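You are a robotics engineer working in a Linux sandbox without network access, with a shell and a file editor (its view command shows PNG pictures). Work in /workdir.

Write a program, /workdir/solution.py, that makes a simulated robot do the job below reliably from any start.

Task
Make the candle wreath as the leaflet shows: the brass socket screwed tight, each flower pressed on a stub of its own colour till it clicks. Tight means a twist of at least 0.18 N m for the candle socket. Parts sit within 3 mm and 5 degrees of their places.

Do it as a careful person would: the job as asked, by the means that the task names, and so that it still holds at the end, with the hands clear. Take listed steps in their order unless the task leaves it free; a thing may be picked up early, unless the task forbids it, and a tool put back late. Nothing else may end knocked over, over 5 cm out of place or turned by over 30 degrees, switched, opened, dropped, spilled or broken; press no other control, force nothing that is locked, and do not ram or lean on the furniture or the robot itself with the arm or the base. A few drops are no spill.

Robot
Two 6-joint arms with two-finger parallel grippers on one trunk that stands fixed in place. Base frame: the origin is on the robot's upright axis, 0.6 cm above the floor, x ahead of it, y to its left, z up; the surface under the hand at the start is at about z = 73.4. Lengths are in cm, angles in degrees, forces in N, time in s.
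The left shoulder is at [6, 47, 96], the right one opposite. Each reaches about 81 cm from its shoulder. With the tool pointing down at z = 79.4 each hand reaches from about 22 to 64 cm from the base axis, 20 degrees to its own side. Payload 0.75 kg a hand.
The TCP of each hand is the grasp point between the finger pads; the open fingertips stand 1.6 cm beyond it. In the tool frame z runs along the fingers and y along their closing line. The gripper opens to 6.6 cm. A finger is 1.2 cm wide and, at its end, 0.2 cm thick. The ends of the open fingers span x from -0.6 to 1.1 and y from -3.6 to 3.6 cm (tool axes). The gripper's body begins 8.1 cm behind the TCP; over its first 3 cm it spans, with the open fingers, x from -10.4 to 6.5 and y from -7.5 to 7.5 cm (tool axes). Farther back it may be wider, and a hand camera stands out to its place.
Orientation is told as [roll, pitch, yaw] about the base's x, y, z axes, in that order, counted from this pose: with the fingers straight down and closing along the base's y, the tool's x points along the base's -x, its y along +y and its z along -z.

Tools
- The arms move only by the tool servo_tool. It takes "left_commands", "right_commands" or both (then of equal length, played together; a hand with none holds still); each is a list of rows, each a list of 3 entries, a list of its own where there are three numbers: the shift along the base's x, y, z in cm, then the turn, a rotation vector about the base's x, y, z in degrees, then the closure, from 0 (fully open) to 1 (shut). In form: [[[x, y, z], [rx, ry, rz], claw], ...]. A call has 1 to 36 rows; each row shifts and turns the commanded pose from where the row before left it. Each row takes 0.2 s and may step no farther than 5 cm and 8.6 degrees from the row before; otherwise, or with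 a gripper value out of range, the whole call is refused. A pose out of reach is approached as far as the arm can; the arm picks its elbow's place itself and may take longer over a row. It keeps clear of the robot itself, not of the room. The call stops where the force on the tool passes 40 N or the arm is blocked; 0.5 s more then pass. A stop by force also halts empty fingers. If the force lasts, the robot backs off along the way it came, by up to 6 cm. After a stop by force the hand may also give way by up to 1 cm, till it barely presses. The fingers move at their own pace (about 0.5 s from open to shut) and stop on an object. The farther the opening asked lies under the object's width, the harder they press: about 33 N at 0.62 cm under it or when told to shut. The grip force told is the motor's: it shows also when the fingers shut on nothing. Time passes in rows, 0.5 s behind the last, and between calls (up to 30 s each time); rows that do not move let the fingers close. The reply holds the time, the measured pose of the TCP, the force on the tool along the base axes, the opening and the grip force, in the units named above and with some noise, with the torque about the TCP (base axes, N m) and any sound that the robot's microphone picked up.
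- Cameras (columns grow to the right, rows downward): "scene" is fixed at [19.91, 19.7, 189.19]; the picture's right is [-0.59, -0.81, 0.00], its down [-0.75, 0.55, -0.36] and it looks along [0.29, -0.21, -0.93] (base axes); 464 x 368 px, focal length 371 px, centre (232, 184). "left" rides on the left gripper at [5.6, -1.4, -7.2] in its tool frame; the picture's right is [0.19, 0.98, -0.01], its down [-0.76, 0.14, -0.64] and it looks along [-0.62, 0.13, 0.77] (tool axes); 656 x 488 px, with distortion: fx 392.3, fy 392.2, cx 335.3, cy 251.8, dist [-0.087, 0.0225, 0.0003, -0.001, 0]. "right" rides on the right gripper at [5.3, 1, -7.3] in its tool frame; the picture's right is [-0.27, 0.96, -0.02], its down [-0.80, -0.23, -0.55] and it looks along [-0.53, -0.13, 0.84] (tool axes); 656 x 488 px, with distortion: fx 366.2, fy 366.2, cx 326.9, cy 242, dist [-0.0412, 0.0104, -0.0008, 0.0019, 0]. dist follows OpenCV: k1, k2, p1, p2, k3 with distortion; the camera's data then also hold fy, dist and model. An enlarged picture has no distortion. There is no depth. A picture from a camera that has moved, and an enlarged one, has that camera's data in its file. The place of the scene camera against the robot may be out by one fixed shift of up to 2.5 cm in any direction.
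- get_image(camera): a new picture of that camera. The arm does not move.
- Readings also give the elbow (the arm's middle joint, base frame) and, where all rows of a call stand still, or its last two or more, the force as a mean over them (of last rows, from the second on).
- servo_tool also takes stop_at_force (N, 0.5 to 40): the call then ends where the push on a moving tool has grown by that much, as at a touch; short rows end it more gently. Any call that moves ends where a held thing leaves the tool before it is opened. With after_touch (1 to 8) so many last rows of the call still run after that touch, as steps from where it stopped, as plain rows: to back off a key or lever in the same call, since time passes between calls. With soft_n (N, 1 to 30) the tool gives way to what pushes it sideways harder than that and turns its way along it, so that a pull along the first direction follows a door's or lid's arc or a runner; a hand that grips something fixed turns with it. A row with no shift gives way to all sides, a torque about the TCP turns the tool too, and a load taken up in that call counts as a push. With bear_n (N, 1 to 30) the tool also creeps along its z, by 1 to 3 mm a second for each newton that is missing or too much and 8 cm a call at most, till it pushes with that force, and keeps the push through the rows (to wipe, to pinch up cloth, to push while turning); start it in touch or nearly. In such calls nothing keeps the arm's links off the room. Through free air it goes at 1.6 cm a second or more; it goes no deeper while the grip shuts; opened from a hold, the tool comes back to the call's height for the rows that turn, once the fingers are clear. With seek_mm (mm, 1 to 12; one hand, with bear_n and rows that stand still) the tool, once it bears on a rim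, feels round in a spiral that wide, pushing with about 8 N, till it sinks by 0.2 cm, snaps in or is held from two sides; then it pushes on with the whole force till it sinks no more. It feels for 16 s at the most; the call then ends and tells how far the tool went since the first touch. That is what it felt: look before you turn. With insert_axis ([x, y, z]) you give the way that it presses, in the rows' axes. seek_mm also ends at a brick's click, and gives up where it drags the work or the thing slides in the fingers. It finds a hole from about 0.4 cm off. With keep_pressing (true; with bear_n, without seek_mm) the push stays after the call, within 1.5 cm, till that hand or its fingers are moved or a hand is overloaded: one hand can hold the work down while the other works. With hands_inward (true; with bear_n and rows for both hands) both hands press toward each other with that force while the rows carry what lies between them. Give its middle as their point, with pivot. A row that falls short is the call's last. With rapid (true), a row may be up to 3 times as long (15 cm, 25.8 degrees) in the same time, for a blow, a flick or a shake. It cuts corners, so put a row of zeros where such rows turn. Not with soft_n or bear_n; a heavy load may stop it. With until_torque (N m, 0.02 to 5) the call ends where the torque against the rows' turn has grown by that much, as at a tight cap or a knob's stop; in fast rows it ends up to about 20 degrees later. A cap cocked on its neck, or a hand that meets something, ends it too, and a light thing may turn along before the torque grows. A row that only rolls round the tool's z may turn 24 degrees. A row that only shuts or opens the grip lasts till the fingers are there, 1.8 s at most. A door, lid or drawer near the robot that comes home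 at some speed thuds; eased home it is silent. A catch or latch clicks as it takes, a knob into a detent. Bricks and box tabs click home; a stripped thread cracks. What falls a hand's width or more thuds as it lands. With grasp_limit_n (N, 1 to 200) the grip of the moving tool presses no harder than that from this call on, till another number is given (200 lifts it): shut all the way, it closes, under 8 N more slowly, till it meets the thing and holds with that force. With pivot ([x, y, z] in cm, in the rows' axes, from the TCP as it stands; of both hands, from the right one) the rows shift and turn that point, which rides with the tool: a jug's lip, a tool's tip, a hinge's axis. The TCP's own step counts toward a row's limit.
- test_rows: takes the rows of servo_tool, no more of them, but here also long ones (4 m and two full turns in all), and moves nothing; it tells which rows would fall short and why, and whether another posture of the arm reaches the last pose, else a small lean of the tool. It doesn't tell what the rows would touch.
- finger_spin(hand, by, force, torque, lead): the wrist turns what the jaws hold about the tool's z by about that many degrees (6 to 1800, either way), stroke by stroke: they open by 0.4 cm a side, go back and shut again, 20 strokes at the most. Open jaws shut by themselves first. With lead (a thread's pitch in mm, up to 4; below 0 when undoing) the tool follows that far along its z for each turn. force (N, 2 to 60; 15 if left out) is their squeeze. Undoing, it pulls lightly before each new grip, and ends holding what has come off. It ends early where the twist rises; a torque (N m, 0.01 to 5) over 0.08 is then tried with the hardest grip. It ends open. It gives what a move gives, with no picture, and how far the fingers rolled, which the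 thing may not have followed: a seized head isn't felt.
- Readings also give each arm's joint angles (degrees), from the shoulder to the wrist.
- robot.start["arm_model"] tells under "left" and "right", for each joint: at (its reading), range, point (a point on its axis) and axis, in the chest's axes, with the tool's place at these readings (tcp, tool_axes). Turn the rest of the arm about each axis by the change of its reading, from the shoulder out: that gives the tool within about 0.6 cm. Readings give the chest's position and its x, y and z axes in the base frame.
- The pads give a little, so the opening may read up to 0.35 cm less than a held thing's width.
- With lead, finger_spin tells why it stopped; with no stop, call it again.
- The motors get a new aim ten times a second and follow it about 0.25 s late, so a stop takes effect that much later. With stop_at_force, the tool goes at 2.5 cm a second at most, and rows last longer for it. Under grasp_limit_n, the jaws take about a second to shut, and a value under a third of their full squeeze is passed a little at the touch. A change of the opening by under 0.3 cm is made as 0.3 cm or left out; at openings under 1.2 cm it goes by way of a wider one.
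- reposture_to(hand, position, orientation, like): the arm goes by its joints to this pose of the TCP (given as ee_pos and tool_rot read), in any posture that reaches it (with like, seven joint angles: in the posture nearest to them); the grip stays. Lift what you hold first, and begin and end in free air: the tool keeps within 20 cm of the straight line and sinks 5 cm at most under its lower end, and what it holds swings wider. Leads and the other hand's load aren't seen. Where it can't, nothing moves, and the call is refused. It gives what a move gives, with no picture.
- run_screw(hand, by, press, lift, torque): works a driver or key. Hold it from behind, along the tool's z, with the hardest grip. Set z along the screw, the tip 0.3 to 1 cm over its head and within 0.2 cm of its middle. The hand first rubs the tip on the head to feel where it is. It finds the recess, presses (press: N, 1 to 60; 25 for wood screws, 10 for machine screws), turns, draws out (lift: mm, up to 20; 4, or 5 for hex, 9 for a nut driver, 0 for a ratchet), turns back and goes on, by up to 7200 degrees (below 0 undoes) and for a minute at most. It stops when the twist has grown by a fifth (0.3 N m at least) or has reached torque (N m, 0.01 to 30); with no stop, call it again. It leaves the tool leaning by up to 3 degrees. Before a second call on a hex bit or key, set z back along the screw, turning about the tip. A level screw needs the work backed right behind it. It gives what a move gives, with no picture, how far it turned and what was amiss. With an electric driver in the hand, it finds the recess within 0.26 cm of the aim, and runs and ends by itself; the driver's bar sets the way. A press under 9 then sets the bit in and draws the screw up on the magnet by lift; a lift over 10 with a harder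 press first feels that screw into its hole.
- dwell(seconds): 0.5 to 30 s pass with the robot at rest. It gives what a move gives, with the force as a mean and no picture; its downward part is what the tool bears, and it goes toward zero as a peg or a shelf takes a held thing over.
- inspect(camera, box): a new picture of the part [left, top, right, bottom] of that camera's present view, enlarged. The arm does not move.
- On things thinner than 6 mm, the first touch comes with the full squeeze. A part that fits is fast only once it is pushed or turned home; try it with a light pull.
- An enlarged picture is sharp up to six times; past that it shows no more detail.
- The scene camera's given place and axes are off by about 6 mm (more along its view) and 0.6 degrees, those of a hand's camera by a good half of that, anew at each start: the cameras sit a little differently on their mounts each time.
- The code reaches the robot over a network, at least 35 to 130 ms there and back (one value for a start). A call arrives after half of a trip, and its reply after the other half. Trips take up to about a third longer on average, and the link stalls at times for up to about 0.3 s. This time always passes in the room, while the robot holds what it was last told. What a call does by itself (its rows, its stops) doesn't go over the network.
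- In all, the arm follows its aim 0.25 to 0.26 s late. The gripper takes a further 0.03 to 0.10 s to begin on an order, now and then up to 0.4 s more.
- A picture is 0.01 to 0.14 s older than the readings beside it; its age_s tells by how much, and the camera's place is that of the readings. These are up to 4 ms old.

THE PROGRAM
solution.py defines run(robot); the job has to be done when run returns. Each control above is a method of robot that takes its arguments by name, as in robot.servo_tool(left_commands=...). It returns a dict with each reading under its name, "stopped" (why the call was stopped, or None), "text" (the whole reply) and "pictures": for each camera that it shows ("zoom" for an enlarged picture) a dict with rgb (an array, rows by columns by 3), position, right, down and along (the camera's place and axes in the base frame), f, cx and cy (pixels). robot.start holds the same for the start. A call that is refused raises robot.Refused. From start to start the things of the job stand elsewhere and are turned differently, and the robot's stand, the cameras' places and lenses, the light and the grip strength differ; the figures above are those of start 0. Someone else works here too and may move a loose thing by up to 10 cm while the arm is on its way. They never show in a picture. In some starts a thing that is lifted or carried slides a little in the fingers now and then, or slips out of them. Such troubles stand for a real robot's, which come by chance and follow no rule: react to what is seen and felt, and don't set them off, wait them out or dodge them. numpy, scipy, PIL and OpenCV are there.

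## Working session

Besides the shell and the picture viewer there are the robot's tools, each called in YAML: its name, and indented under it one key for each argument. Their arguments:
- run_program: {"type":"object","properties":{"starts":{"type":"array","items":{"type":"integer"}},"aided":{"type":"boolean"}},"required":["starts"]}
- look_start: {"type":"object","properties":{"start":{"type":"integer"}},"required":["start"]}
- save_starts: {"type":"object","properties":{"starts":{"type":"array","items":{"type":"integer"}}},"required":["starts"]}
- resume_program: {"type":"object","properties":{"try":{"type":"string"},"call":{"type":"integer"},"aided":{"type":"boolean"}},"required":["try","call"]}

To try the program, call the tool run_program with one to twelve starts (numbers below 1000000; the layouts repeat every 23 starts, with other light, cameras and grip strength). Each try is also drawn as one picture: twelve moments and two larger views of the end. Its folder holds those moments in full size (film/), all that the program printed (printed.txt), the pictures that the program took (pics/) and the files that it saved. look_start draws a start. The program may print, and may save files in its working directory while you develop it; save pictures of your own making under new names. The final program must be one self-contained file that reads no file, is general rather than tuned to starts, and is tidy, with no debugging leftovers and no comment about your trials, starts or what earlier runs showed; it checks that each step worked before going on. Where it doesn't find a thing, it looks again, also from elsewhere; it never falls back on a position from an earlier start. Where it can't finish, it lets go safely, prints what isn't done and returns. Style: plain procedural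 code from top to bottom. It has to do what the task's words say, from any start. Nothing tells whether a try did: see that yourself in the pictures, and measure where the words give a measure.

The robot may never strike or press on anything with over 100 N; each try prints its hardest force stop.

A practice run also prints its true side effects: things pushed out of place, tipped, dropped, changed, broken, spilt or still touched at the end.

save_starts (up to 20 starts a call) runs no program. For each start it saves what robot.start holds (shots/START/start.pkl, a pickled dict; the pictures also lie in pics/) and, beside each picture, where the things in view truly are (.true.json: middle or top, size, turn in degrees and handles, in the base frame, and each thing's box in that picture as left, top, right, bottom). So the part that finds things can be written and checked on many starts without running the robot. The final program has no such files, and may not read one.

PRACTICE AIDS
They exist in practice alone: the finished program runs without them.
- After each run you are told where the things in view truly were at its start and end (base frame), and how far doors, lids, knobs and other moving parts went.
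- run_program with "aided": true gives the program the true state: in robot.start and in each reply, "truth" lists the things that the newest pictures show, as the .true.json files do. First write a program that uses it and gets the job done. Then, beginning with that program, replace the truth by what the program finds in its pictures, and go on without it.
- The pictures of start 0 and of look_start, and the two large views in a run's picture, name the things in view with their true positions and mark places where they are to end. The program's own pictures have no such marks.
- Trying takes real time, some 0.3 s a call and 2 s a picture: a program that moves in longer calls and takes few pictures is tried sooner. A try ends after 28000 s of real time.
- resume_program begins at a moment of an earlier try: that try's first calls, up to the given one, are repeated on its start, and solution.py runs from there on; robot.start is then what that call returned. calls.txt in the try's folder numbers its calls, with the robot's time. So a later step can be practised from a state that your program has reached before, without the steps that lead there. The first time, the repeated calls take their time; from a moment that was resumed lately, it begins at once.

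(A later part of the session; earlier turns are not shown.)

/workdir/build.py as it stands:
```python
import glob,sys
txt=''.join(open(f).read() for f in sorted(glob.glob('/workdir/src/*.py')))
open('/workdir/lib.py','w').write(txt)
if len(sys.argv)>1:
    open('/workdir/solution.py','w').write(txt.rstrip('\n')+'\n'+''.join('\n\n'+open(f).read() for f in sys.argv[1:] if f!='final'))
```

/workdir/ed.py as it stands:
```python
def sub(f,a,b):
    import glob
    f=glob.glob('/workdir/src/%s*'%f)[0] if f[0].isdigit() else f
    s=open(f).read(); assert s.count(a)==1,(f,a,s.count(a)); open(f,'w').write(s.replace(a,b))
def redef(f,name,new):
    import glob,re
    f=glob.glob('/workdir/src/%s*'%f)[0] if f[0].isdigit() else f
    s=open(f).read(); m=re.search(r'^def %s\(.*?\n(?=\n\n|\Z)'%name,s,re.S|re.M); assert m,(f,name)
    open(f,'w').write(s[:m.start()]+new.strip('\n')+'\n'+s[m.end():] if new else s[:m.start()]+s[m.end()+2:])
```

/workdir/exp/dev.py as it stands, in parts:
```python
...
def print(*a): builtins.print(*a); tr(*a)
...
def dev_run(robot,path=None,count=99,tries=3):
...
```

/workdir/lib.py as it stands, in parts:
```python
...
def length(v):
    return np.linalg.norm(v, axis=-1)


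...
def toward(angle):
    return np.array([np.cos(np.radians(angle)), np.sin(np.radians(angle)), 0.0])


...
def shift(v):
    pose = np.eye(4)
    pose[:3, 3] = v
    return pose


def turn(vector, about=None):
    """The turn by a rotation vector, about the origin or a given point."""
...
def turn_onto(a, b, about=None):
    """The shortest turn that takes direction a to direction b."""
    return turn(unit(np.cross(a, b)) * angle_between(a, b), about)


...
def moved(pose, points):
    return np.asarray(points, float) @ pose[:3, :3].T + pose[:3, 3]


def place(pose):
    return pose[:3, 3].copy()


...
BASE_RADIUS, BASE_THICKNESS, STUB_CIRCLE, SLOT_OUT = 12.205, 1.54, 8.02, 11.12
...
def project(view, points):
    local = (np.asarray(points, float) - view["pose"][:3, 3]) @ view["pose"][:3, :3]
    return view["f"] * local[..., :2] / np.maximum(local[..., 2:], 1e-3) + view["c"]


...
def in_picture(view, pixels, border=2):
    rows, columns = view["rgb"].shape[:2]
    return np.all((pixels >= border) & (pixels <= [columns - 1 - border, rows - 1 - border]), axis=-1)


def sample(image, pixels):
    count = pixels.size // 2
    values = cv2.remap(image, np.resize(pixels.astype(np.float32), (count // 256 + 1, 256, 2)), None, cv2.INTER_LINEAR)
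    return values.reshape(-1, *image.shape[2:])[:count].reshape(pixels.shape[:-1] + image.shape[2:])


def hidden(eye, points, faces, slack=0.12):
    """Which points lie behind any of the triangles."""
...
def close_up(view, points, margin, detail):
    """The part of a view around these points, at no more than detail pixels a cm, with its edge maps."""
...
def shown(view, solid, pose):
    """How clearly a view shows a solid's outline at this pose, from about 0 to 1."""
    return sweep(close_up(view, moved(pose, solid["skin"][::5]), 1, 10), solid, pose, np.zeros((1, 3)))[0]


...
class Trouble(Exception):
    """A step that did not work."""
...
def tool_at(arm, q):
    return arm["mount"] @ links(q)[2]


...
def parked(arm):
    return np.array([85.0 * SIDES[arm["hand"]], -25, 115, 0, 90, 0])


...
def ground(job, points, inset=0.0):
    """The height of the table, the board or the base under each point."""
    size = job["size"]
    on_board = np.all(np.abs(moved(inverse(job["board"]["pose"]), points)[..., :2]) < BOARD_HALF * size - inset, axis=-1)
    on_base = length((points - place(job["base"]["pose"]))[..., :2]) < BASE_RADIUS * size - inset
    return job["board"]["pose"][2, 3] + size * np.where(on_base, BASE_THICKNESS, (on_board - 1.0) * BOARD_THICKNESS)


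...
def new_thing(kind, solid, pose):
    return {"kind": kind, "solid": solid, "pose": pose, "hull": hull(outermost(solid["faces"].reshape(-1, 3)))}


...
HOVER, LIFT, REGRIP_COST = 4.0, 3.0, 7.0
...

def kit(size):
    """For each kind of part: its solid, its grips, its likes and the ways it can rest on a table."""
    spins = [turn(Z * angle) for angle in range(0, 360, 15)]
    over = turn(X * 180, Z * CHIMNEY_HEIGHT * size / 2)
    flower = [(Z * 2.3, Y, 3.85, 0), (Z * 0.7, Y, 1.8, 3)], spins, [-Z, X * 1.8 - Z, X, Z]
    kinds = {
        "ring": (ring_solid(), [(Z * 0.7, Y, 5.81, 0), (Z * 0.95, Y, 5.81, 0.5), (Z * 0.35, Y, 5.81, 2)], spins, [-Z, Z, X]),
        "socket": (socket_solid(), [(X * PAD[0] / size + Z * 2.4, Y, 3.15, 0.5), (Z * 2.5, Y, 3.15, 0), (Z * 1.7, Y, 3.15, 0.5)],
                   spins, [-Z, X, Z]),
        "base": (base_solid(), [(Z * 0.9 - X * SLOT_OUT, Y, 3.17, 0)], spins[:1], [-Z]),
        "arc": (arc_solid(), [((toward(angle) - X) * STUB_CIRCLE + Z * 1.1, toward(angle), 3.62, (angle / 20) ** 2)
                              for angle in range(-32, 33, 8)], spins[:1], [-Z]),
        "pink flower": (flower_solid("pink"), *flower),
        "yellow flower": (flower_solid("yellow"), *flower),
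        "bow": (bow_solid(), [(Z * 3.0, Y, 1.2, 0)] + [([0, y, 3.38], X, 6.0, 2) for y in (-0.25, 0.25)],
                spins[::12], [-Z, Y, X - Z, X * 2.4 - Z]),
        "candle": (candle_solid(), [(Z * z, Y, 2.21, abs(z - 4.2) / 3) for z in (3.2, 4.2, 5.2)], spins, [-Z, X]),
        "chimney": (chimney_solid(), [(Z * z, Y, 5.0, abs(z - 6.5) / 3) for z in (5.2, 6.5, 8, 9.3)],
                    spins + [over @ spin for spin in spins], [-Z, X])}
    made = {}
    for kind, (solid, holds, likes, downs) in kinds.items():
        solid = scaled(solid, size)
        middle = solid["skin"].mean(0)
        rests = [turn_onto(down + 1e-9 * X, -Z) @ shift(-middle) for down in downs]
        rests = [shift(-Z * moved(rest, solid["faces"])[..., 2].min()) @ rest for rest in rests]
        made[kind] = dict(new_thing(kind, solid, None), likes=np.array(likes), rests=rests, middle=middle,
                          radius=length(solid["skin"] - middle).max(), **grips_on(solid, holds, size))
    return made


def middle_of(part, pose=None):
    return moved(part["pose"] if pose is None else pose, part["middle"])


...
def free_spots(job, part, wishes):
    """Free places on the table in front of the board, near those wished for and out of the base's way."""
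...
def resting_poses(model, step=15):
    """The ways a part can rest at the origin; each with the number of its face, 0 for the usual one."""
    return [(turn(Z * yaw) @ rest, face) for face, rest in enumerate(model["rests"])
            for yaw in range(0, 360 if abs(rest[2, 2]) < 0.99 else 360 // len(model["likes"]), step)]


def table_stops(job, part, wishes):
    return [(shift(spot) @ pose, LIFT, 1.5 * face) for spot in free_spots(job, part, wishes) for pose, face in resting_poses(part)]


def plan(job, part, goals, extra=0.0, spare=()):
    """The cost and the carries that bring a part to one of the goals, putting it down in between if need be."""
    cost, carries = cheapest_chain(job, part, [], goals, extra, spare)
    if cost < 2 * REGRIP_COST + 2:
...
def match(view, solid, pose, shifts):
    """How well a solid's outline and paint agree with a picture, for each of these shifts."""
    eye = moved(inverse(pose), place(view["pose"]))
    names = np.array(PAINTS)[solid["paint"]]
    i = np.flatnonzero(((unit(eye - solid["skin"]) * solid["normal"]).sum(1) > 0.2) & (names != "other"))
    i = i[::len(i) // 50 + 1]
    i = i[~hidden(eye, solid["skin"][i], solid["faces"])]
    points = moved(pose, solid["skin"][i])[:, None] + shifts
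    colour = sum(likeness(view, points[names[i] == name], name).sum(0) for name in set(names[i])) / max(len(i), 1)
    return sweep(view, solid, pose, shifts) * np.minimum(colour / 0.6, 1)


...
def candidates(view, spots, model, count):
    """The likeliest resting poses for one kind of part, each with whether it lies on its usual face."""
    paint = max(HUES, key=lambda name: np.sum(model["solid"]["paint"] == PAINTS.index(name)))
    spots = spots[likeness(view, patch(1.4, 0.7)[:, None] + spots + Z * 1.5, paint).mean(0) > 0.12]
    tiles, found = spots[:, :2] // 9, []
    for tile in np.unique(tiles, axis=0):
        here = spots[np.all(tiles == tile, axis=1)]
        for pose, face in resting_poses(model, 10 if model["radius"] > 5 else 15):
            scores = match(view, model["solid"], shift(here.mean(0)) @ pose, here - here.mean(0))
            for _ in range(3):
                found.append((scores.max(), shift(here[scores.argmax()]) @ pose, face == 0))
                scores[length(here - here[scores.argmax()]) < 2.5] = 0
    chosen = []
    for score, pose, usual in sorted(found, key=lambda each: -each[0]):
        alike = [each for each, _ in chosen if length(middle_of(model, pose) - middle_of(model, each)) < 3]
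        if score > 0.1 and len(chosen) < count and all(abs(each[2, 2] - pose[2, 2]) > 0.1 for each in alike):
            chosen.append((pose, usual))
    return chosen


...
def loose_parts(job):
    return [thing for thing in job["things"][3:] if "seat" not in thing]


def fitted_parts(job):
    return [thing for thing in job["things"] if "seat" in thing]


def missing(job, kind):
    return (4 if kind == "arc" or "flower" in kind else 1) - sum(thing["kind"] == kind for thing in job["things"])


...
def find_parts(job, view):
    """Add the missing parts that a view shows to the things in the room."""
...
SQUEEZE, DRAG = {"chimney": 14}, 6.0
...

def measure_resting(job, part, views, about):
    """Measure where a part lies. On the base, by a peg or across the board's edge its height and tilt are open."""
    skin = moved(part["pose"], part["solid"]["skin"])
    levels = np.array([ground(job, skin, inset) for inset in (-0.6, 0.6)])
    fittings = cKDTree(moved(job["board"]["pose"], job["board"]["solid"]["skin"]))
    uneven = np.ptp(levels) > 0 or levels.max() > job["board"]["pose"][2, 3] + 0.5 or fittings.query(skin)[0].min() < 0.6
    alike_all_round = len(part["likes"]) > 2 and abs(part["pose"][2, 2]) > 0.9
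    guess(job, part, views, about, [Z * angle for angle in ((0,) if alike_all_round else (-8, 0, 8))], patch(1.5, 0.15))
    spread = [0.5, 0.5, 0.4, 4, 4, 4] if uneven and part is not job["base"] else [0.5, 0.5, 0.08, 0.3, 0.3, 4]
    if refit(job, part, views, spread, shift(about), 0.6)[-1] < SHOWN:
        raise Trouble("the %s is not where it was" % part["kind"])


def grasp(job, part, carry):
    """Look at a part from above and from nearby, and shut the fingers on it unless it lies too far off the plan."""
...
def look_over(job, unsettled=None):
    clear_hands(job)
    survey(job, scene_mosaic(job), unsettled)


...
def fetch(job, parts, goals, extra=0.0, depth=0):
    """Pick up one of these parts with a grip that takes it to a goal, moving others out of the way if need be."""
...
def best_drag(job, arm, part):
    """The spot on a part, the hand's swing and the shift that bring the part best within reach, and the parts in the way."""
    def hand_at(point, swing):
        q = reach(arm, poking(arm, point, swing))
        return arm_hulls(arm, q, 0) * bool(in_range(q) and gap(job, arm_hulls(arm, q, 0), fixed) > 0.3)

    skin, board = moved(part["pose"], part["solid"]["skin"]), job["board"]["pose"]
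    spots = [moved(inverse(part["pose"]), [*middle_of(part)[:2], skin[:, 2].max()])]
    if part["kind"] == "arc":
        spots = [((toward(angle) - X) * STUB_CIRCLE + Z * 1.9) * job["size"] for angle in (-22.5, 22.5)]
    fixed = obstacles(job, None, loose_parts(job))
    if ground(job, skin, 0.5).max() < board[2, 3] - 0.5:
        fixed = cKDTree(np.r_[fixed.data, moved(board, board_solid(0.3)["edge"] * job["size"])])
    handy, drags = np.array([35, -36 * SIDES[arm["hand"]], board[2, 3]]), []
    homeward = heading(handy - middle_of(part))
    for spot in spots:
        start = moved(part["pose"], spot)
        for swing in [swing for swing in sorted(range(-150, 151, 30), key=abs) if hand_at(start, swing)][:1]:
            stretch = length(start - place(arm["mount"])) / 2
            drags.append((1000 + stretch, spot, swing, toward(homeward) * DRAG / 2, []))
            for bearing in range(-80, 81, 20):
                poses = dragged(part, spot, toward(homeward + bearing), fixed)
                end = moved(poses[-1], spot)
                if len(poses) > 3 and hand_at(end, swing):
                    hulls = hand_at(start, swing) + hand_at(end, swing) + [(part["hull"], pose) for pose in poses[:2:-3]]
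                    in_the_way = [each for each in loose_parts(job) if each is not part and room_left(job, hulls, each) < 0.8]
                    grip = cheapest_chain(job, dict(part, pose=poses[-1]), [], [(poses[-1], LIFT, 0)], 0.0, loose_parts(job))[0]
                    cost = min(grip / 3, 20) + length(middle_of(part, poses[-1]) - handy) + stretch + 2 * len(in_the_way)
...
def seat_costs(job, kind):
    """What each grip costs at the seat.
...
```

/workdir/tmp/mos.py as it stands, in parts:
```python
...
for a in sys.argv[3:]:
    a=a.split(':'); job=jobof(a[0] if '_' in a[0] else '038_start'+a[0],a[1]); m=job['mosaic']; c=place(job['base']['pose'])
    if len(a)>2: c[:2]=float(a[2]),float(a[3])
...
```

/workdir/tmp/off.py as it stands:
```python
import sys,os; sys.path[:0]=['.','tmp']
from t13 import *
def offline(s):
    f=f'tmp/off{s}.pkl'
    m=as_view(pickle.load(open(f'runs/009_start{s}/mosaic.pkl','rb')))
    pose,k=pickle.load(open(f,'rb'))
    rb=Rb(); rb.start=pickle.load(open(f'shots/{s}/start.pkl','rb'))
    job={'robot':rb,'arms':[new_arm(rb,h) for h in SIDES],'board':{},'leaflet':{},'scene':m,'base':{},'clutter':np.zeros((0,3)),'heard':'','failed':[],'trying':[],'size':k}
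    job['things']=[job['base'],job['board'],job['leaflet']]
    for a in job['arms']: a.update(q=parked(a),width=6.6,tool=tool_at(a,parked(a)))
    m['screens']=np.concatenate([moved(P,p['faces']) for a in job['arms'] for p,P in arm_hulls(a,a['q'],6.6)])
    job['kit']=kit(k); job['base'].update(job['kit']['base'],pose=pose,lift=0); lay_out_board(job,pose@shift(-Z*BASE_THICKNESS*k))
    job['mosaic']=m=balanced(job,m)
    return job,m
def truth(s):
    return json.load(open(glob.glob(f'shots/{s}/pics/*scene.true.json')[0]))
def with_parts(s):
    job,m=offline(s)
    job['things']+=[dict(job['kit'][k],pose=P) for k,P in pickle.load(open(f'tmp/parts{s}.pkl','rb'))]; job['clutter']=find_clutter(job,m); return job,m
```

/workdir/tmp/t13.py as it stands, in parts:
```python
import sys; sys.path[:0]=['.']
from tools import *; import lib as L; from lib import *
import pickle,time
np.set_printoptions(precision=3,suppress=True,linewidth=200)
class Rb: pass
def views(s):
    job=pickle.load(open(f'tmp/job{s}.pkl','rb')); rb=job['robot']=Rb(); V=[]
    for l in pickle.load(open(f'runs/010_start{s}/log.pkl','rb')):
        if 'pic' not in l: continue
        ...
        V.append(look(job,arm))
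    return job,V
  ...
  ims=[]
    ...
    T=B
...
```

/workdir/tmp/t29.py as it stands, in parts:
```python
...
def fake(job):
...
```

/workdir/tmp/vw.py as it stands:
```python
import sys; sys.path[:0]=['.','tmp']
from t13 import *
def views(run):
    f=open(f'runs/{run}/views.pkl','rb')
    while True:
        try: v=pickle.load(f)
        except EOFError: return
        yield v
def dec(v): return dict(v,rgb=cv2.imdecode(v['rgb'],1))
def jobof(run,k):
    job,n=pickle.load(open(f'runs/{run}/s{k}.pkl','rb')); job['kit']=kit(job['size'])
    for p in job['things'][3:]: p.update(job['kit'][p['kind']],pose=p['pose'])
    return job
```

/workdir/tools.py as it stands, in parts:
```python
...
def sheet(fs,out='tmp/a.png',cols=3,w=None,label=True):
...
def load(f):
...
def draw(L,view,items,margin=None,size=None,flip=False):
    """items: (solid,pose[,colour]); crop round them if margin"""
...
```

```bash
cd /workdir && cp -r src tmp/src_039pre && cat ed.py && cat > tmp/e1.py <<'E'
import sys; sys.path.insert(0,'.')
from ed import *
sub('60','''for angle in range(-32, 33, 8)], spins[:1], [-Z]),''','''for angle in range(-32, 33, 8)], spins[:1], [-Z, X, -X]),''')
sub('62','''np.minimum(colour / 0.6, 1)''','''np.minimum(colour / 0.6, 0.92 + colour / 10)''')
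sub('62','''all(abs(each[2, 2] - pose[2, 2]) > 0.1 for each in alike)''','''all(length(each[2, :3] - pose[2, :3]) > 0.1 for each in alike)''')
redef('60','table_stops','''def table_stops(job, part, wishes):
    """Where a part can be put down. An overturned arc is stood on an end, leaning so that it falls the right way up."""
    if part["kind"] == "arc":
        downs = [Y * 2.5 - Z, -Y * 2.5 - Z] if part["pose"][2, 2] < -0.6 else [-Z]
        part = dict(part, rests=rests_on(part["solid"], downs))
    return [(shift(spot) @ pose, LIFT, 1.5 * face) for spot in free_spots(job, part, wishes) for pose, face in resting_poses(part)]
''')
sub('60','''        rests = [turn_onto(down + 1e-9 * X, -Z) @ shift(-middle) for down in downs]
        rests = [shift(-Z * moved(rest, solid["faces"])[..., 2].min()) @ rest for rest in rests]
        made[kind] = dict(new_thing(kind, solid, None), likes=np.array(likes), rests=rests, middle=middle,''','''        made[kind] = dict(new_thing(kind, solid, None), likes=np.array(likes), rests=rests_on(solid, downs), middle=middle,''')
sub('60','''def kit(size):''','''def rests_on(solid, downs):
    """The poses in which a solid stands over the origin with each of these directions pointing down."""
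    poses = [turn_onto(down + 1e-9 * X, -Z) @ shift(-solid["skin"].mean(0)) for down in downs]
    return [shift(-Z * moved(pose, solid["faces"])[..., 2].min()) @ pose for pose in poses]


def kit(size):''')
sub('70','''def measure_resting(job''','''def way_up(part, view):
    """The pose of a part whose outline is alike either way up. Inner edges tell the way, and on an arc the leaves."""
    solid, pose = part["solid"], part["pose"]
    over = pose @ turn(X * 180, Z * solid["faces"][..., 2].max() / 2)
    if part["kind"] != "arc":
        return over if shown(view, solid, over) > shown(view, solid, pose) + 0.15 else pose
    top = moved(pose, solid["skin"][solid["normal"] @ pose[2, :3] > 0.8])
    top = top[in_picture(view, project(view, top)) & ~hidden(place(view["pose"]), top, view["screens"])]
    if len(top) < 60:
        return pose
    near = close_up(view, top, 1, 10)
    leafy = np.percentile(length(sample(near["edges"], project(near, top))), 40) > 0.8
    return pose if leafy == (pose[2, 2] > 0) else over


def measure_resting(job''')
sub('70','''        raise Trouble("the %s is not where it was" % part["kind"])
''','''        raise Trouble("the %s is not where it was" % part["kind"])
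    if part["kind"] in ("ring", "socket", "arc") and "seat" not in part and abs(part["pose"][2, 2]) > 0.9:
        part["pose"] = way_up(part, views[0])
''')
E
python3 tmp/e1.py && python3 build.py && cat tmp/t53.py
```

```text
def sub(f,a,b):
    import glob
    f=glob.glob('/workdir/src/%s*'%f)[0] if f[0].isdigit() else f
    s=open(f).read(); assert s.count(a)==1,(f,a,s.count(a)); open(f,'w').write(s.replace(a,b))
def redef(f,name,new):
    import glob,re
    f=glob.glob('/workdir/src/%s*'%f)[0] if f[0].isdigit() else f
    s=open(f).read(); m=re.search(r'^def %s\(.*?\n(?=\n\n|\Z)'%name,s,re.S|re.M); assert m,(f,name)
    open(f,'w').write(s[:m.start()]+new.strip('\n')+'\n'+s[m.end():] if new else s[:m.start()]+s[m.end()+2:])
# parts on other faces: dry run
import sys; A=sys.argv[1:]; sys.argv=sys.argv[:1]
from t29 import *
from vw import jobof
rng=np.random.default_rng(0)
for run in A:
  for kind,face in [('ring',1),('ring',2),('socket',1),('socket',2),('candle',1),('chimney',1)]:
    job=jobof(run,0); fake(job); job['failed']=[]
    for a in job['arms']: a['q']=parked(a); a['tool']=tool_at(a,a['q'])
    p=[e for e in loose_parts(job) if e['kind']==kind][0]; st=[s for s in job['steps'] if s['kind']==kind][0]
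    m=middle_of(p); m[2]=ground(job,m[None])[0]; put_base(job,st['berth']); job['things']=[t for i,t in enumerate(job['things']) if i<3 or t is p or swept_by_base(job,t,place(st['berth']),place(st['berth']))>1]
    p['pose']=shift(m)@turn(Z*rng.uniform(0,360))@p['rests'][face]; print(kind,face,end=' '); t0=time.time()
    try: fetch(job,[p],[(job['base']['pose']@st['seat'],st['lift'],0)],seat_costs(job,kind))
    except Trouble as e: print('TROUBLE',e,end='')
    print(' %.0fs'%(time.time()-t0),flush=True)
```

```bash
cd /workdir && cat > tmp/e2.py <<'E'
import sys; sys.path.insert(0,'.')
from ed import *
sub('70','''    """The spot on a part, the hand's swing and the shift that bring the part best within reach, and the parts in the way."""''',
'''    """The spot on a part, the hand's swing and the shift that bring the part best within reach, and the parts in the way.

    An arc that stands on its edge is pulled over.
    """''')
sub('70','''    if part["kind"] == "arc":
        spots = [((toward(angle) - X) * STUB_CIRCLE + Z * 1.9) * job["size"] for angle in (-22.5, 22.5)]
''','''    up = part["pose"][2, :3]
    on_edge = part["kind"] == "arc" and abs(up[2]) < 0.6
    if part["kind"] == "arc":
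        spots = [((toward(angle) - X) * STUB_CIRCLE + Z * 1.05 + up * [1.8, 0, 0.85]) * job["size"]
                 for angle in ([0] if on_edge else [-22.5, 22.5])]
''')
sub('70','''            stretch = length(start - place(arm["mount"])) / 2
''','''            if on_edge:
                return spot, swing, part["pose"][:3, 2] * np.copysign(DRAG / 2, part["pose"][:3, 2] @ toward(homeward)), []
            stretch = length(start - place(arm["mount"])) / 2
''')
E
python3 tmp/e2.py && python3 build.py && cat tmp/t29.py && cat > tmp/t62.py <<'E'
# re-find on a checkpoint's mosaic
from vw import *
ims=[]
for a in sys.argv[1:]:
    r,k=a.split(':'); job=jobof(r if '_' in r else '038_start'+r,k); m=job['mosaic']; t0=time.time()
    job['things']=job['things'][:3]+fitted_parts(job); find_parts(job,m)
    print(a,'%.0fs'%(time.time()-t0),'missing',[kk for kk in job['kit'] if missing(job,kk)],' '.join('%s%.2f%s'%(p['kind'][:2],p['score'],p['pose'][2,:3].round(1) if p['pose'][2,2]<.9 else '') for p in loose_parts(job)))
    for p in loose_parts(job):
        if p['pose'][2,2]<.6 and p['kind'] in('arc','pink flower','yellow flower'):
            v=close_up(m,middle_of(p)[None],9,99); f=400/v['rgb'].shape[0]; v=dict(v,rgb=cv2.resize(v['rgb'],None,fx=f,fy=f,interpolation=cv2.INTER_CUBIC),f=v['f']*f,c=(v['c']+.5)*f-.5)
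            im=draw(L,v,[(p['solid'],p['pose'],(0,255,255))]); cv2.putText(im,a+p['kind'][:4],(10,30),0,1,(255,255,255),2); ims.append(cv2.resize(im,(400,400)))
if ims: sheet(ims,cols=4,w=400,label=False)
E
(python3 tmp/t25.py 0 1 2 3 4 5 6 7 8 9 10 11 > tmp/o25.txt 2>&1 &) ; python3 tmp/t62.py 77:5 78:6 69:10 74:6; sleep 100; cat tmp/o25.txt
```

```text
# dry run of the planner
from off import *
def fake(job):
    def pick(job,part,carry):
        a=carry['arm']; T=part['pose']@carry['grip']; q=reach(a,T)
        t0=time.time()
        try: L.route(job,a,raised(a,reach(a,T@shift(-Z*HOVER))))
        except Trouble as e: print('ROUTE',e,end=' ')
        print('%s%s[e%.0f l%.0f o%.1f]'%(a['hand'][0].upper(),middle_of(part)[:2].round(0).astype(int),q[2],angle_between(T[:3,2],-Z),carry['wide']-carry['width']),end='>'); a['load']=part; a['grip']=inverse(carry['grip']); return True
    def put(job,a,pose,o):
        T=tool_for(a,pose); q=reach(a,T); print('%s[e%.0f l%.0f o%.1f]'%(a['load']['kind'][:2],q[2],angle_between(T[:3,2],-Z),o),end='  '); a['load']['pose']=pose; a['load']=None
    def mv(job,a,T,step=1,learn=.7):
        st.append(moved(T,FINGERTIP+X*.4)); a['T']=T
    def again(job,p):
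        if st:
            spot,sw,way=st.pop(); h=moved(p['pose'],spot); a=nearest_arm(job,h); print('DRAG[l%.0f b%.0f %.1f]'%(angle_between(poking(a,h,sw)[:3,2],-Z),wrapped(heading(way)-heading(place(a['mount'])-h)),length(way)),end=' '); d=way/10
            p['pose']=min(SIM,key=lambda P:length(moved(P[-1],spot)-h-way))[-2]; SIM.clear()
        elif 'flower' in p['kind'] and abs(p['pose'][2,2])<.1: p['pose']=grounded(job,p['solid'],turn(unit(np.cross(p['pose'][:3,2],Z))*29,middle_of(p))@p['pose'],job['mosaic'])
        return p
    st=[]; SIM=[]; L.dragged=lambda *a:(lambda r:(len(r)>1 and SIM.append(r),r)[1])(dragged(*a)); L.move=L.glide=L.withdraw=lambda *a,**k:0; L.best_drag=lambda *a:(lambda r:(st.append(r[:3]),r)[1])(best_drag(*a)); L.find_again=again; L.travel=lambda job,a,q:L.route(job,a,q); L.measure_resting=L.look=lambda *a:0
    L.pick_up=pick; L.put_down=put; return pick,put
for s in map(int,sys.argv[1:]):
    job,m=with_parts(s); pick,put=fake(job); T0=time.time()
    steps=leaflet_steps(job); base=job['base']; home=base['pose']
    print('== layout',s,'size %.2f'%job['size'],place(home),[ (place(b)-place(home))[:2].round(1) for b in (steps[0]['berth'],steps[2]['berth'])],'far %.1f'%min(length((place(steps[0]['berth'])-place(a['mount']))[:2]) for a in job['arms']))
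    for st in steps:
        t0=time.time()
        try:
            if length(place(st['berth'])-place(base['pose']))>.9:
                print('  slide',end=' ')
                for p in loose_parts(job):
                    if swept_by_base(job,p,place(base['pose']),place(st['berth']))<.8: set_aside(job,p)
                for k in range(3):
                    c=cheapest_chain(job, base, [], [(st['berth'], 0, 0)], 0.0, fitted_parts(job))[1]
                    if c: break
                    make_room(job, base, [(st['berth'], 0, 0)], 0.0, 0)
                pick(job,base,c[0]); put(job,c[0]['arm'],st['berth'],c[0]['loose']); put_base(job,st['berth']); print()
            print('  ',st['kind'][:6].ljust(6),end=' ')
            parts=[e for e in loose_parts(job) if e['kind']==st['kind']]
            if not parts: raise Trouble('none')
            c=fetch(job,parts,[(base['pose']@st['seat'],st['lift'],0)],seat_costs(job,st['kind'])); p=c['arm']['load']
            put(job,c['arm'],c['goal'],c['loose']-c['width']); p['seat']=inverse(base['pose'])@p['pose']
        except Trouble as e: print('TROUBLE',e,end=' ')
        print('%.0fs'%(time.time()-t0),flush=True)
    print('total %.0f'%(time.time()-T0))
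77:5 62s missing [] ch0.96 ca0.93 ar0.87[ 1. -0. -0.] pi0.84 ar0.78[-1.   0.1 -0. ] pi0.78 pi0.77 ye0.74 bo0.72 pi0.63 ye0.62 ye0.61 ye0.61
78:6 68s missing [] ch0.97 ca0.93 ye0.81 ye0.80 ye0.80 ar0.79[-1.  -0.1  0. ] pi0.74 pi0.74 pi0.73 pi0.72 ye0.72 bo0.72
69:10 40s missing [] ca0.94 ch0.89 bo0.87 ye0.79 ye0.76 ye0.75 ye0.71 pi0.37[ 0. -0. -1.]
74:6 41s missing ['arc'] ch0.86 ye0.82 ye0.76 pi0.75 pi0.75 pi0.75 ye0.74 pi0.74 ca0.67[-1.  0.  0.] ye0.67 bo0.66
```

```bash
cd /workdir; cat tmp/o25.txt; pgrep -af t25 | head; grep -n "on_edge" src/70_handling.py | head
```

```text
274:    on_edge = part["kind"] == "arc" and abs(up[2]) < 0.6
277:                 for angle in ([0] if on_edge else [-22.5, 22.5])]
286:            if on_edge:
```

View /workdir/tmp/a.png

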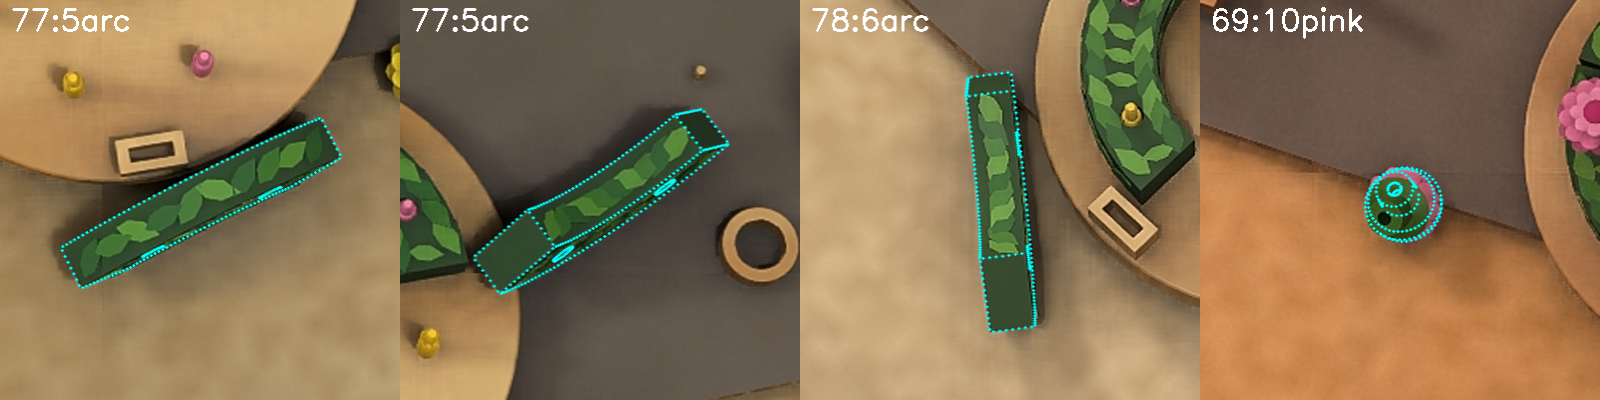

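```bash
cd /workdir && cat > tmp/t63.py <<'E'
# dry run: arcs upside down / on edge
import sys; A=sys.argv[1:]; sys.argv=sys.argv[:1]
from t29 import *
from vw import jobof
rng=np.random.default_rng(0)
for run in A:
  for i in range(4):
    job=jobof(run,2); fake(job); job['failed']=[]
    for a in job['arms']: a['q']=parked(a); a['tool']=tool_at(a,a['q'])
    _again=L.find_again
    def again(job,p):
        if .2<p['pose'][2,2]<.6:
            P=turn_onto(p['pose'][:3,2],Z,middle_of(p))@p['pose']; p['pose']=shift(Z*(ground(job,place(P)[None])[0]-P[2,3]))@P; print('FELL',end=' '); return p
        return _again(job,p)
    L.find_again=again
    p=[e for e in loose_parts(job) if e['kind']=='arc'][i]; st=job['steps'][0]
    p['pose']=p['pose']@turn(X*180,Z*1.05*job['size']); t0=time.time()
    try: fetch(job,[p],[(job['base']['pose']@st['seat'],st['lift'],0)],seat_costs(job,'arc'))
    except Trouble as e: print('TROUBLE',e,end='')
    print(' %.0fs'%(time.time()-t0),flush=True)
E
timeout 500 python3 tmp/t63.py 037_start28 037_start56; cat tmp/o25.txt
```

```text
DRAG[l20 b10 6.0] R[ 58 -39][e59 l7 o2.0]>ye[e122 l8 o5.6]  DRAG[l20 b-13 6.0] DRAG[l20 b4 6.0] DRAG[l20 b-0 6.0] R[ 42 -37][e109 l7 o2.0]>ye[e123 l8 o5.6]  DRAG[l20 b-27 6.0] R[ 35 -37][e123 l8 o2.0]>ye[e103 l8 o5.6]  DRAG[l20 b-35 6.0] DRAG[l20 b-105 6.0] DRAG[l20 b31 6.0] DRAG[l20 b-105 1.6] TROUBLE the arc cannot be brought into a fit grip 24s
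DRAG[l23 b31 6.0] DRAG[l20 b10 5.6] R[ 41 -27][e104 l0 o1.9]>ch[e127 l0 o6.6]  DRAG[l20 b-11 6.0] DRAG[l20 b9 6.0] DRAG[l20 b31 6.0] R[ 42 -37][e114 l0 o2.0]>ye[e107 l0 o5.6]  DRAG[l20 b7 6.0] R[ 41 -33][e73 l45 o2.0]>ar[e64 l70 o5.4]  FELL L[30 -2][e64 l0 o2.0]> 13s
L[64 23][e88 l45 o2.0]>ar[e120 l70 o5.4]  FELL L[28 18][e119 l0 o2.0]> 1s
DRAG[l20 b-1 6.0] DRAG[l20 b20 5.6] L[51 34][e90 l0 o2.0]>pi[e114 l0 o5.6]  DRAG[l20 b61 1.6] DRAG[l20 b21 3.0] DRAG[l20 b21 3.0] DRAG[l20 b21 3.0] DRAG[l20 b21 3.0] DRAG[l20 b21 3.0] DRAG[l20 b21 3.0] TROUBLE the arc cannot be brought into a fit grip 15s
DRAG[l35 b11 6.0] DRAG[l20 b51 6.0] DRAG[l20 b48 2.0] DRAG[l20 b87 6.0] DRAG[l20 b42 3.2] R[ 68 -34][e44 l15 o1.3]>ar[e123 l15 o5.5]  DRAG[l20 b60 6.0] DRAG[l20 b-46 6.0] DRAG[l20 b-30 6.0] R[ 42 -28][e99 l7 o2.0]>ye[e123 l8 o5.7]  DRAG[l20 b-28 6.0] TROUBLE the arc cannot be brought into a fit grip 18s
DRAG[l20 b-6 6.0] DRAG[l20 b-29 6.0] DRAG[l20 b-30 6.0] R[ 42 -28][e99 l7 o2.0]>ye[e124 l8 o5.7]  DRAG[l20 b-49 6.0] R[ 35 -23][e110 l0 o1.8]>ch[e113 l0 o6.6]  DRAG[l20 b-18 6.0] R[ 52 -39][e81 l8 o2.0]>ye[e134 l8 o5.7]  R[ 43 -30][e63 l45 o2.0]>ar[e52 l70 o5.5]  FELL L[29  3][e85 l0 o2.0]> 14s
L[65 29][e86 l45 o2.0]>ar[e118 l70 o5.5]  FELL L[29 18][e118 l0 o2.0]> 1s
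DRAG[l20 b21 6.0] DRAG[l20 b4 6.0] DRAG[l20 b8 6.0] DRAG[l20 b13 6.0] DRAG[l20 b-17 6.0] L[37 44][e125 l8 o2.0]>pi[e123 l8 o5.7]  DRAG[l20 b58 6.0] DRAG[l25 b73 6.0] DRAG[l25 b114 6.0] DRAG[l20 b-90 1.2] TROUBLE the arc cannot be brought into a fit grip 42s
```

```bash
cd /workdir && python3 - <<'E'
import sys; sys.path.insert(0,'.')
from ed import *
sub('60','[Y * 2.5 - Z, -Y * 2.5 - Z] if','[Y * 2.5 - Z, -Y * 2.5 - Z, Z] if')
E
python3 build.py; timeout 500 python3 tmp/t63.py 037_start28 037_start56; cat tmp/o25.txt
```

```text
R[ 71 -38][e49 l22 o2.0]>ar[e101 l23 o5.4]  L[30 -2][e92 l45 o2.0]>ar[e131 l70 o5.4]  FELL L[32 40][e140 l0 o2.0]> 3s
R[ 63 -11][e41 l22 o2.0]>ar[e107 l22 o5.4]  L[30 -2][e111 l45 o2.0]>ar[e131 l70 o5.4]  FELL L[32 40][e140 l0 o2.0]> 4s
L[64 23][e88 l45 o2.0]>ar[e120 l70 o5.4]  FELL L[28 18][e119 l0 o2.0]> 1s
L[64 41][e48 l7 o2.0]>ar[e119 l7 o5.4]  L[28 18][e102 l52 o2.0]>ar[e126 l63 o5.4]  FELL L[32 40][e137 l0 o2.0]> 3s
DRAG[l35 b11 6.0] R[ 63 -14][e39 l30 o2.0]>ar[e67 l30 o5.5]  L[29 -7][e83 l45 o2.0]>ar[e135 l70 o5.5]  FELL L[28 23][e123 l8 o2.0]> 4s
R[ 68 -34][e49 l15 o2.0]>ar[e97 l15 o5.5]  L[30 -2][e92 l45 o2.0]>ar[e134 l70 o5.5]  FELL L[28 33][e139 l8 o2.0]> 2s
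L[65 29][e86 l45 o2.0]>ar[e118 l70 o5.5]  FELL L[29 18][e118 l0 o2.0]> 1s
L[69 52][e44 l21 o2.0]>ar[e51 l15 o5.5]  L[30 -2][e92 l45 o2.0]>ar[e134 l70 o5.5]  FELL L[28 33][e139 l8 o2.0]> 2s
```

```bash
cd /workdir && grep -E "CHECKPOINT|FAILED" runs/038_start77/trace.txt | head -10; grep -E "CHECKPOINT|FAILED" runs/038_start78/trace.txt | head -9;  grep -E "CHECKPOINT|FAILED" runs/038_start70/trace.txt | head -5
cat > exp/r1.py <<'E'
LIMIT=5000
_restore=restore
def restore(robot,path):
    job=_restore(robot,path); first=pickle.load(open(os.path.dirname(path)+'/s0.pkl','rb'))[0]['steps']
    job['steps']=[s for s in first if not any(p['kind']==s['kind'] and length(place(p['seat'])-place(s['seat']))<2 for p in fitted_parts(job))]
    job['things']=job['things'][:3]+fitted_parts(job); look_over(job); return job
def run(robot): dev_run(robot,'/workdir/runs/038_start77/s5.pkl',3,4)
E
python3 build.py exp/dev.py exp/trace.py exp/r1.py
```

```text
CHECKPOINT s0 64 t 104.6
CHECKPOINT s1 207 t 435.3
CHECKPOINT s2 458 t 800.7
CHECKPOINT s3 578 t 960.0
CHECKPOINT s4 687 t 1135.2
FAILED 4 the arc could not be fitted
CHECKPOINT s5 878 t 1447.8
FAILED 5 the arc could not be fitted
CHECKPOINT s6 1080 t 1814.2
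CHECKPOINT s7 1158 t 1931.5
CHECKPOINT s0 64 t 104.2
CHECKPOINT s1 141 t 239.8
CHECKPOINT s2 316 t 484.2
CHECKPOINT s3 381 t 564.1
CHECKPOINT s4 472 t 668.5
CHECKPOINT s5 558 t 778.8
FAILED 5 the arc could not be fitted
CHECKPOINT s6 760 t 1039.3
CHECKPOINT s7 870 t 1183.3
CHECKPOINT s0 66 t 115.2
CHECKPOINT s1 142 t 240.1
FAILED 1 the socket could not be fitted
CHECKPOINT s2 430 t 680.9
CHECKPOINT s3 526 t 797.6
```

resume_program:
  try: "038_start77"
  call: 878

```text
start 77: the program ran to its end; ended at 1845 s after 299 calls; force stops 0; side effects: none; picture: runs/039_start77/film.png
truly, at the start (base frame, cm): leafy arc middle [71.5, 47.5, 75.8], turned 144.0 degrees; leafy arc middle [65.4, 24.4, 75.8], turned 120.0 degrees; leafy arc middle [64.8, -13.7, 75.8], turned -139.0 degrees; leafy arc middle [66.6, -34.9, 75.8], turned 135.0 degrees; brass drip ring middle [54.5, 26.5, 75.3], turned -21.0 degrees; battery candle middle [39.0, -23.0, 77.6], turned -142.0 degrees; clear chimney middle [51.1, -19.5, 79.9], turned 14.0 degrees; purple bow middle [75.7, 36.5, 75.9], turned -91.0 degrees; pink silk flower middle [58.4, 47.0, 76.3], turned 155.0 degrees; yellow silk flower middle [39.9, -2.8, 75.2], turned 43.0 degrees; pink silk flower middle [44.9, 30.0, 76.3], turned 152.0 degrees; yellow silk flower middle [50.3, -40.4, 75.2], turned 20.0 degrees; pink silk flower middle [45.6, 41.7, 76.3], turned 14.0 degrees; yellow silk flower middle [62.8, -25.9, 76.3], turned -122.0 degrees; pink silk flower middle [65.5, 38.7, 76.3], turned -172.0 degrees; yellow silk flower middle [57.9, -40.6, 75.2], turned 89.0 degrees
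truly, at the end (base frame, cm): leafy arc middle [51.3, -6.3, 77.3], turned 112.0 degrees; leafy arc middle [56.4, 15.7, 77.4], turned -46.0 degrees; leafy arc middle [56.3, 5.7, 77.4], turned -136.0 degrees; leafy arc middle [31.0, 38.1, 74.7], turned -156.0 degrees; brass drip ring middle [51.4, 10.7, 76.9], turned -156.0 degrees; battery candle middle [39.0, -23.0, 77.6], turned -142.0 degrees; clear chimney middle [51.1, -19.5, 79.9], turned 14.0 degrees; purple bow middle [75.7, 36.5, 75.9], turned -91.0 degrees; pink silk flower middle [58.4, 47.0, 76.3], turned 155.0 degrees; yellow silk flower middle [39.9, -2.8, 75.2], turned 43.0 degrees; pink silk flower middle [44.9, 30.0, 76.3], turned 152.0 degrees; yellow silk flower middle [50.3, -40.4, 75.2], turned 20.0 degrees; pink silk flower middle [45.6, 41.7, 76.3], turned 14.0 degrees; yellow silk flower middle [62.8, -25.9, 76.3], turned -122.0 degrees; pink silk flower middle [58.8, 13.7, 80.1], turned 180.0 degrees; yellow silk flower middle [57.9, -40.6, 75.2], turned 89.0 degrees
Trying again: the arc sits too deep in the fingers
Trying again: there is no place to put the arc down
Trying again: there is no place to put the arc down
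Trying again: there is no place to put the arc down
FAILED 4 the arc could not be fitted
The hands are not clear yet: there is no place to put the arc down
The hands are not clear yet: there is no place to put the arc down
The hands are not clear yet: there is no place to put the arc down
Trying again: the arc is not where it was
Trying again: there is no place to put the arc down
Trying again: there is no place to put the arc down
Trying again: there is no place to put the arc down
FAILED 5 the arc could not be fitted
The hands are not clear yet: there is no place to put the arc down
The hands are not clear yet: there is no place to put the arc down
The hands are not clear yet: there is no place to put the arc down
pi32
2437s cpu 167 mem 318
```

```bash
cd /workdir && cat tmp/o25.txt; grep -E "fit\[|grasp|Trying|draw_nearer|put_down|survey|bring_over|enter| q " runs/039_start77/trace.txt | tr -s ' ' | cut -c1-170 | head -50
```

```text
0 17 81s ar0.97 ar0.96 ar0.95 ar0.92 TILT14/10 bo0.85 ca0.94 ch0.88 pi0.81 pi0.79 pi0.75 pi0.75 ri1.02 so0.94 ye0.83 ye0.77 ye0.74 ye0.73
1 17 68s ar0.98 ar0.96 ar0.96 ar0.87 bo0.56 ca0.74 ch0.84 pi0.80 pi0.79 pi0.79 Z-0.4 pi0.76 ri0.97 so0.88 ye0.80 ye0.78 ye0.73 Z-0.4 ye0.69
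2 17 68s ar0.98 ar0.93 TILT0/10 ar0.92 TILT11/8 ar0.92 bo0.65 ca0.94 ch0.87 pi0.78 pi0.76 pi0.74 pi0.73 ri1.01 so0.90 ye0.77 ye0.72 ye0.72 ye0.68
3 17 91s ar1.00 ar0.98 ar0.95 ar0.93 bo0.67 ca0.93 ch0.95 pi0.81 pi0.75 pi0.75 pi0.74 ri1.02 so0.82 ye0.74 ye0.70 ye0.69 ye0.68
4 17 61s ar1.00 ar0.95 ar0.94 ar0.93 bo0.70 ca0.97 ch0.85 pi0.77 pi0.72 pi0.70 pi0.68 ri1.00 so0.92 ye0.81 ye0.76 ye0.76 ye0.71
5 17 92s ar0.97 ar0.96 ar0.90 ar0.87 bo0.80 ca0.93 ch0.89 BAD[ 21. -15.  76.] TILT90/0 Z-1.1 pi0.83 Z-0.6 pi0.76 pi0.74 pi0.72 ri0.99 so0.93 ye0.75 ye0.73 ye0.73 ye0.41 TILT60/0
6 17 78s ar0.95 ar0.94 ar0.93 TILT22/18 ar0.93 bo0.64 ca0.89 ch0.88 pi0.83 pi0.82 pi0.78 pi0.78 ri0.97 so0.92 ye0.77 ye0.76 ye0.69 ye0.69
7 17 75s ar0.99 ar0.97 ar0.97 ar0.96 bo0.78 ca0.71 ch0.89 pi0.75 pi0.75 pi0.75 pi0.75 Z1.0 ri1.02 so0.97 ye0.77 ye0.75 ye0.75 ye0.74
8 17 81s ar0.99 ar0.98 Z-0.8 ar0.94 ar0.93 bo0.72 ca0.96 ch0.86 pi0.76 pi0.71 pi0.69 pi0.49 ri1.00 so0.95 ye0.72 ye0.70 ye0.65 ye0.62
9 17 82s ar0.96 ar0.96 ar0.95 ar0.94 bo0.84 ca0.90 ch0.89 pi0.83 pi0.78 pi0.77 pi0.76 ri1.00 so0.89 ye0.71 ye0.68 ye0.58 ye0.56
10 17 84s ar0.92 TILT17/14 ar0.88 TILT4/0 ar0.88 ar0.83 TILT5/0 Z-0.6 bo0.91 ca0.97 ch0.85 Z0.7 pi0.83 pi0.78 pi0.77 pi0.77 BAD[37. 47. 76.] ri0.90 so0.90 ye0.73 ye0.70 ye0.67 ye0.57
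11 17 71s ar1.00 ar0.99 ar0.94 ar0.94 bo0.66 ca0.91 ch0.82 pi0.77 pi0.74 pi0.72 pi0.70 ri0.98 so0.81 ye0.79 ye0.77 ye0.74 ye0.73
 #893 survey
 #893 draw_nearer arc
 fit[0] arc [-0.03 0.27 0.18 -1.58 0.57 0.11] [0.81] at [-14.71 -2. 1.08] tilt 90.9 w []
 #914 survey arc
 #914 draw_nearer arc
 fit[1] arc [-0.01 0.27 0.16 -1.34 0.42 0.08] [0.78] at [-14.69 -2.35 1.07] tilt 90.7 w []
 #935 survey arc
 #935 draw_nearer arc
 fit[2] arc [-0.07 0.44 0.17 -4.07 -0.09 -0.48] [0.8] at [-14.64 -2.46 1.07] tilt 90.9 w []
 #956 survey arc
 #956 draw_nearer arc
 fit[3] arc [-0.08 0.42 0.15 -3.68 -0.1 -0.36] [0.8] at [-14.5 -2.65 1.05] tilt 90.7 w []
 #977 survey arc
 #977 draw_nearer arc
 fit[4] arc [ 0.02 0.15 0.14 -0.2 0.51 0.11] [0.77] at [-14.51 -3.35 1.04] tilt 90.5 w []
 #998 survey arc
 #998 draw_nearer arc
 fit[5] arc [-0.08 0.38 0.15 -3.69 -0.25 -0.44] [0.79] at [-14.27 -3.5 1.05] tilt 90.6 w []
 #1019 survey arc
 #1019 draw_nearer arc
 fit[6] arc [ 0.04 0.03 0.15 -0.26 0.51 -0.11] [0.79] at [-14.65 -4.4 1.05] tilt 90.6 w []
 #1040 survey arc
 #1042 draw_nearer arc
 fit[7] arc [-0.02 -0.01 0.3 -1.49 2.54 -0.31] [0.82] at [-13.04 -4.5 1.41] tilt 112.7 w []
 #1063 survey arc
 #1063 grasp arc left wide 4.9
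 fit[8] arc [ 0.1 0.06 0.07 0.32 -0.01 0.12] [0.88] at [-14.81 -5.13 -2.5 ] tilt 0.3 w []
 fit[9] arc [ 0.01 -0.02 -0. 0.48 -0.01 -0.08] [0.88 0.87] at [-14.79 -5.14 -2.48] tilt 0.8 w []
 q [-57. 57. 55. 5. 74. 29.] lean 8 w 3.58 True
 fit[10] arc [-0.08 0.05 0.06 0.66 -0.29 0.53] [0.81] at [-14.86 -5. -0.03] tilt 1.6 w [3.58]
 fit[11] arc [-0. 0. 0. 0.01 -0. 0. ] [0.81] at [-14.86 -5. -0.04] tilt 1.6 w [3.58]
 #1073 bring_over left
 q [-34. 40. 72. -6. 72. -59.] lean 8 w 3.58 None
 q [ 37. 59. 43. 48. 67. -104.] lean 46 w 6.55 None
 fit[11] arc [ 0.05 0.06 0.01 -2.26 -0.14 -0.1 ] [0.83 0.78] at [-7.13 5.49 5.08] tilt 2.3 w [3.58]
 fit[13] arc [-0. 0. -0. -0.02 0.01 -0.02] [0.83 0.78] at [-7.13 5.49 5.08] tilt 2.3 w [3.58]
 #1077 enter left arc
 fit[13] arc [ 0.05 -0.03 -0.04 -0.18 0.07 -1.24] [0.8 0.79] at [-6.76 5.06 3.46] tilt 0.9 w [3.56]
 fit[15] arc [ 0. -0. -0. -0. -0. -0.] [0.8 0.79] at [-6.76 5.06 3.46] tilt 0.9 w [3.56]
 fit[15] arc [ 0.01 -0. -0.02 0.06 -0.11 -0.18] [0.8 0.79] at [-7.07 5.25 3.47] tilt 0.1 w [3.56]
 fit[17] arc [-0. 0. 0. 0. 0. 0.] [0.8 0.79] at [-7.07 5.25 3.47] tilt 0.1 w [3.56]
 fit[17] arc [ 0.03 -0.11 -0.42 6.42 -1.43 -1.59] [0.8 0.79] at [-6.81 5.01 3.39] tilt 7.2 w [3.42]
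 fit[19] arc [ 0. -0. -0. 0.02 -0.01 -0.02] [0.8 0.79] at [-6.81 5.01 3.39] tilt 7.3 w [3.42]
 fit[19] arc [ 0.03 0.09 0.04 0.26 -0.08 -2.48] [0.69 0.8 ] at [-7.16 5.53 3.5 ] tilt 1.1 w [3.25]
 fit[21] arc [ 0. 0. -0. -0.01 0. -0. ] [0.69 0.8 ] at [-7.16 5.53 3.5 ] tilt 1.1 w [3.25]
Trying again: the arc sits too deep in the fingers
Trying again: there is no place to put the arc down
Trying again: there is no place to put the arc down
Trying again: there is no place to put the arc down
 #1115 survey
```

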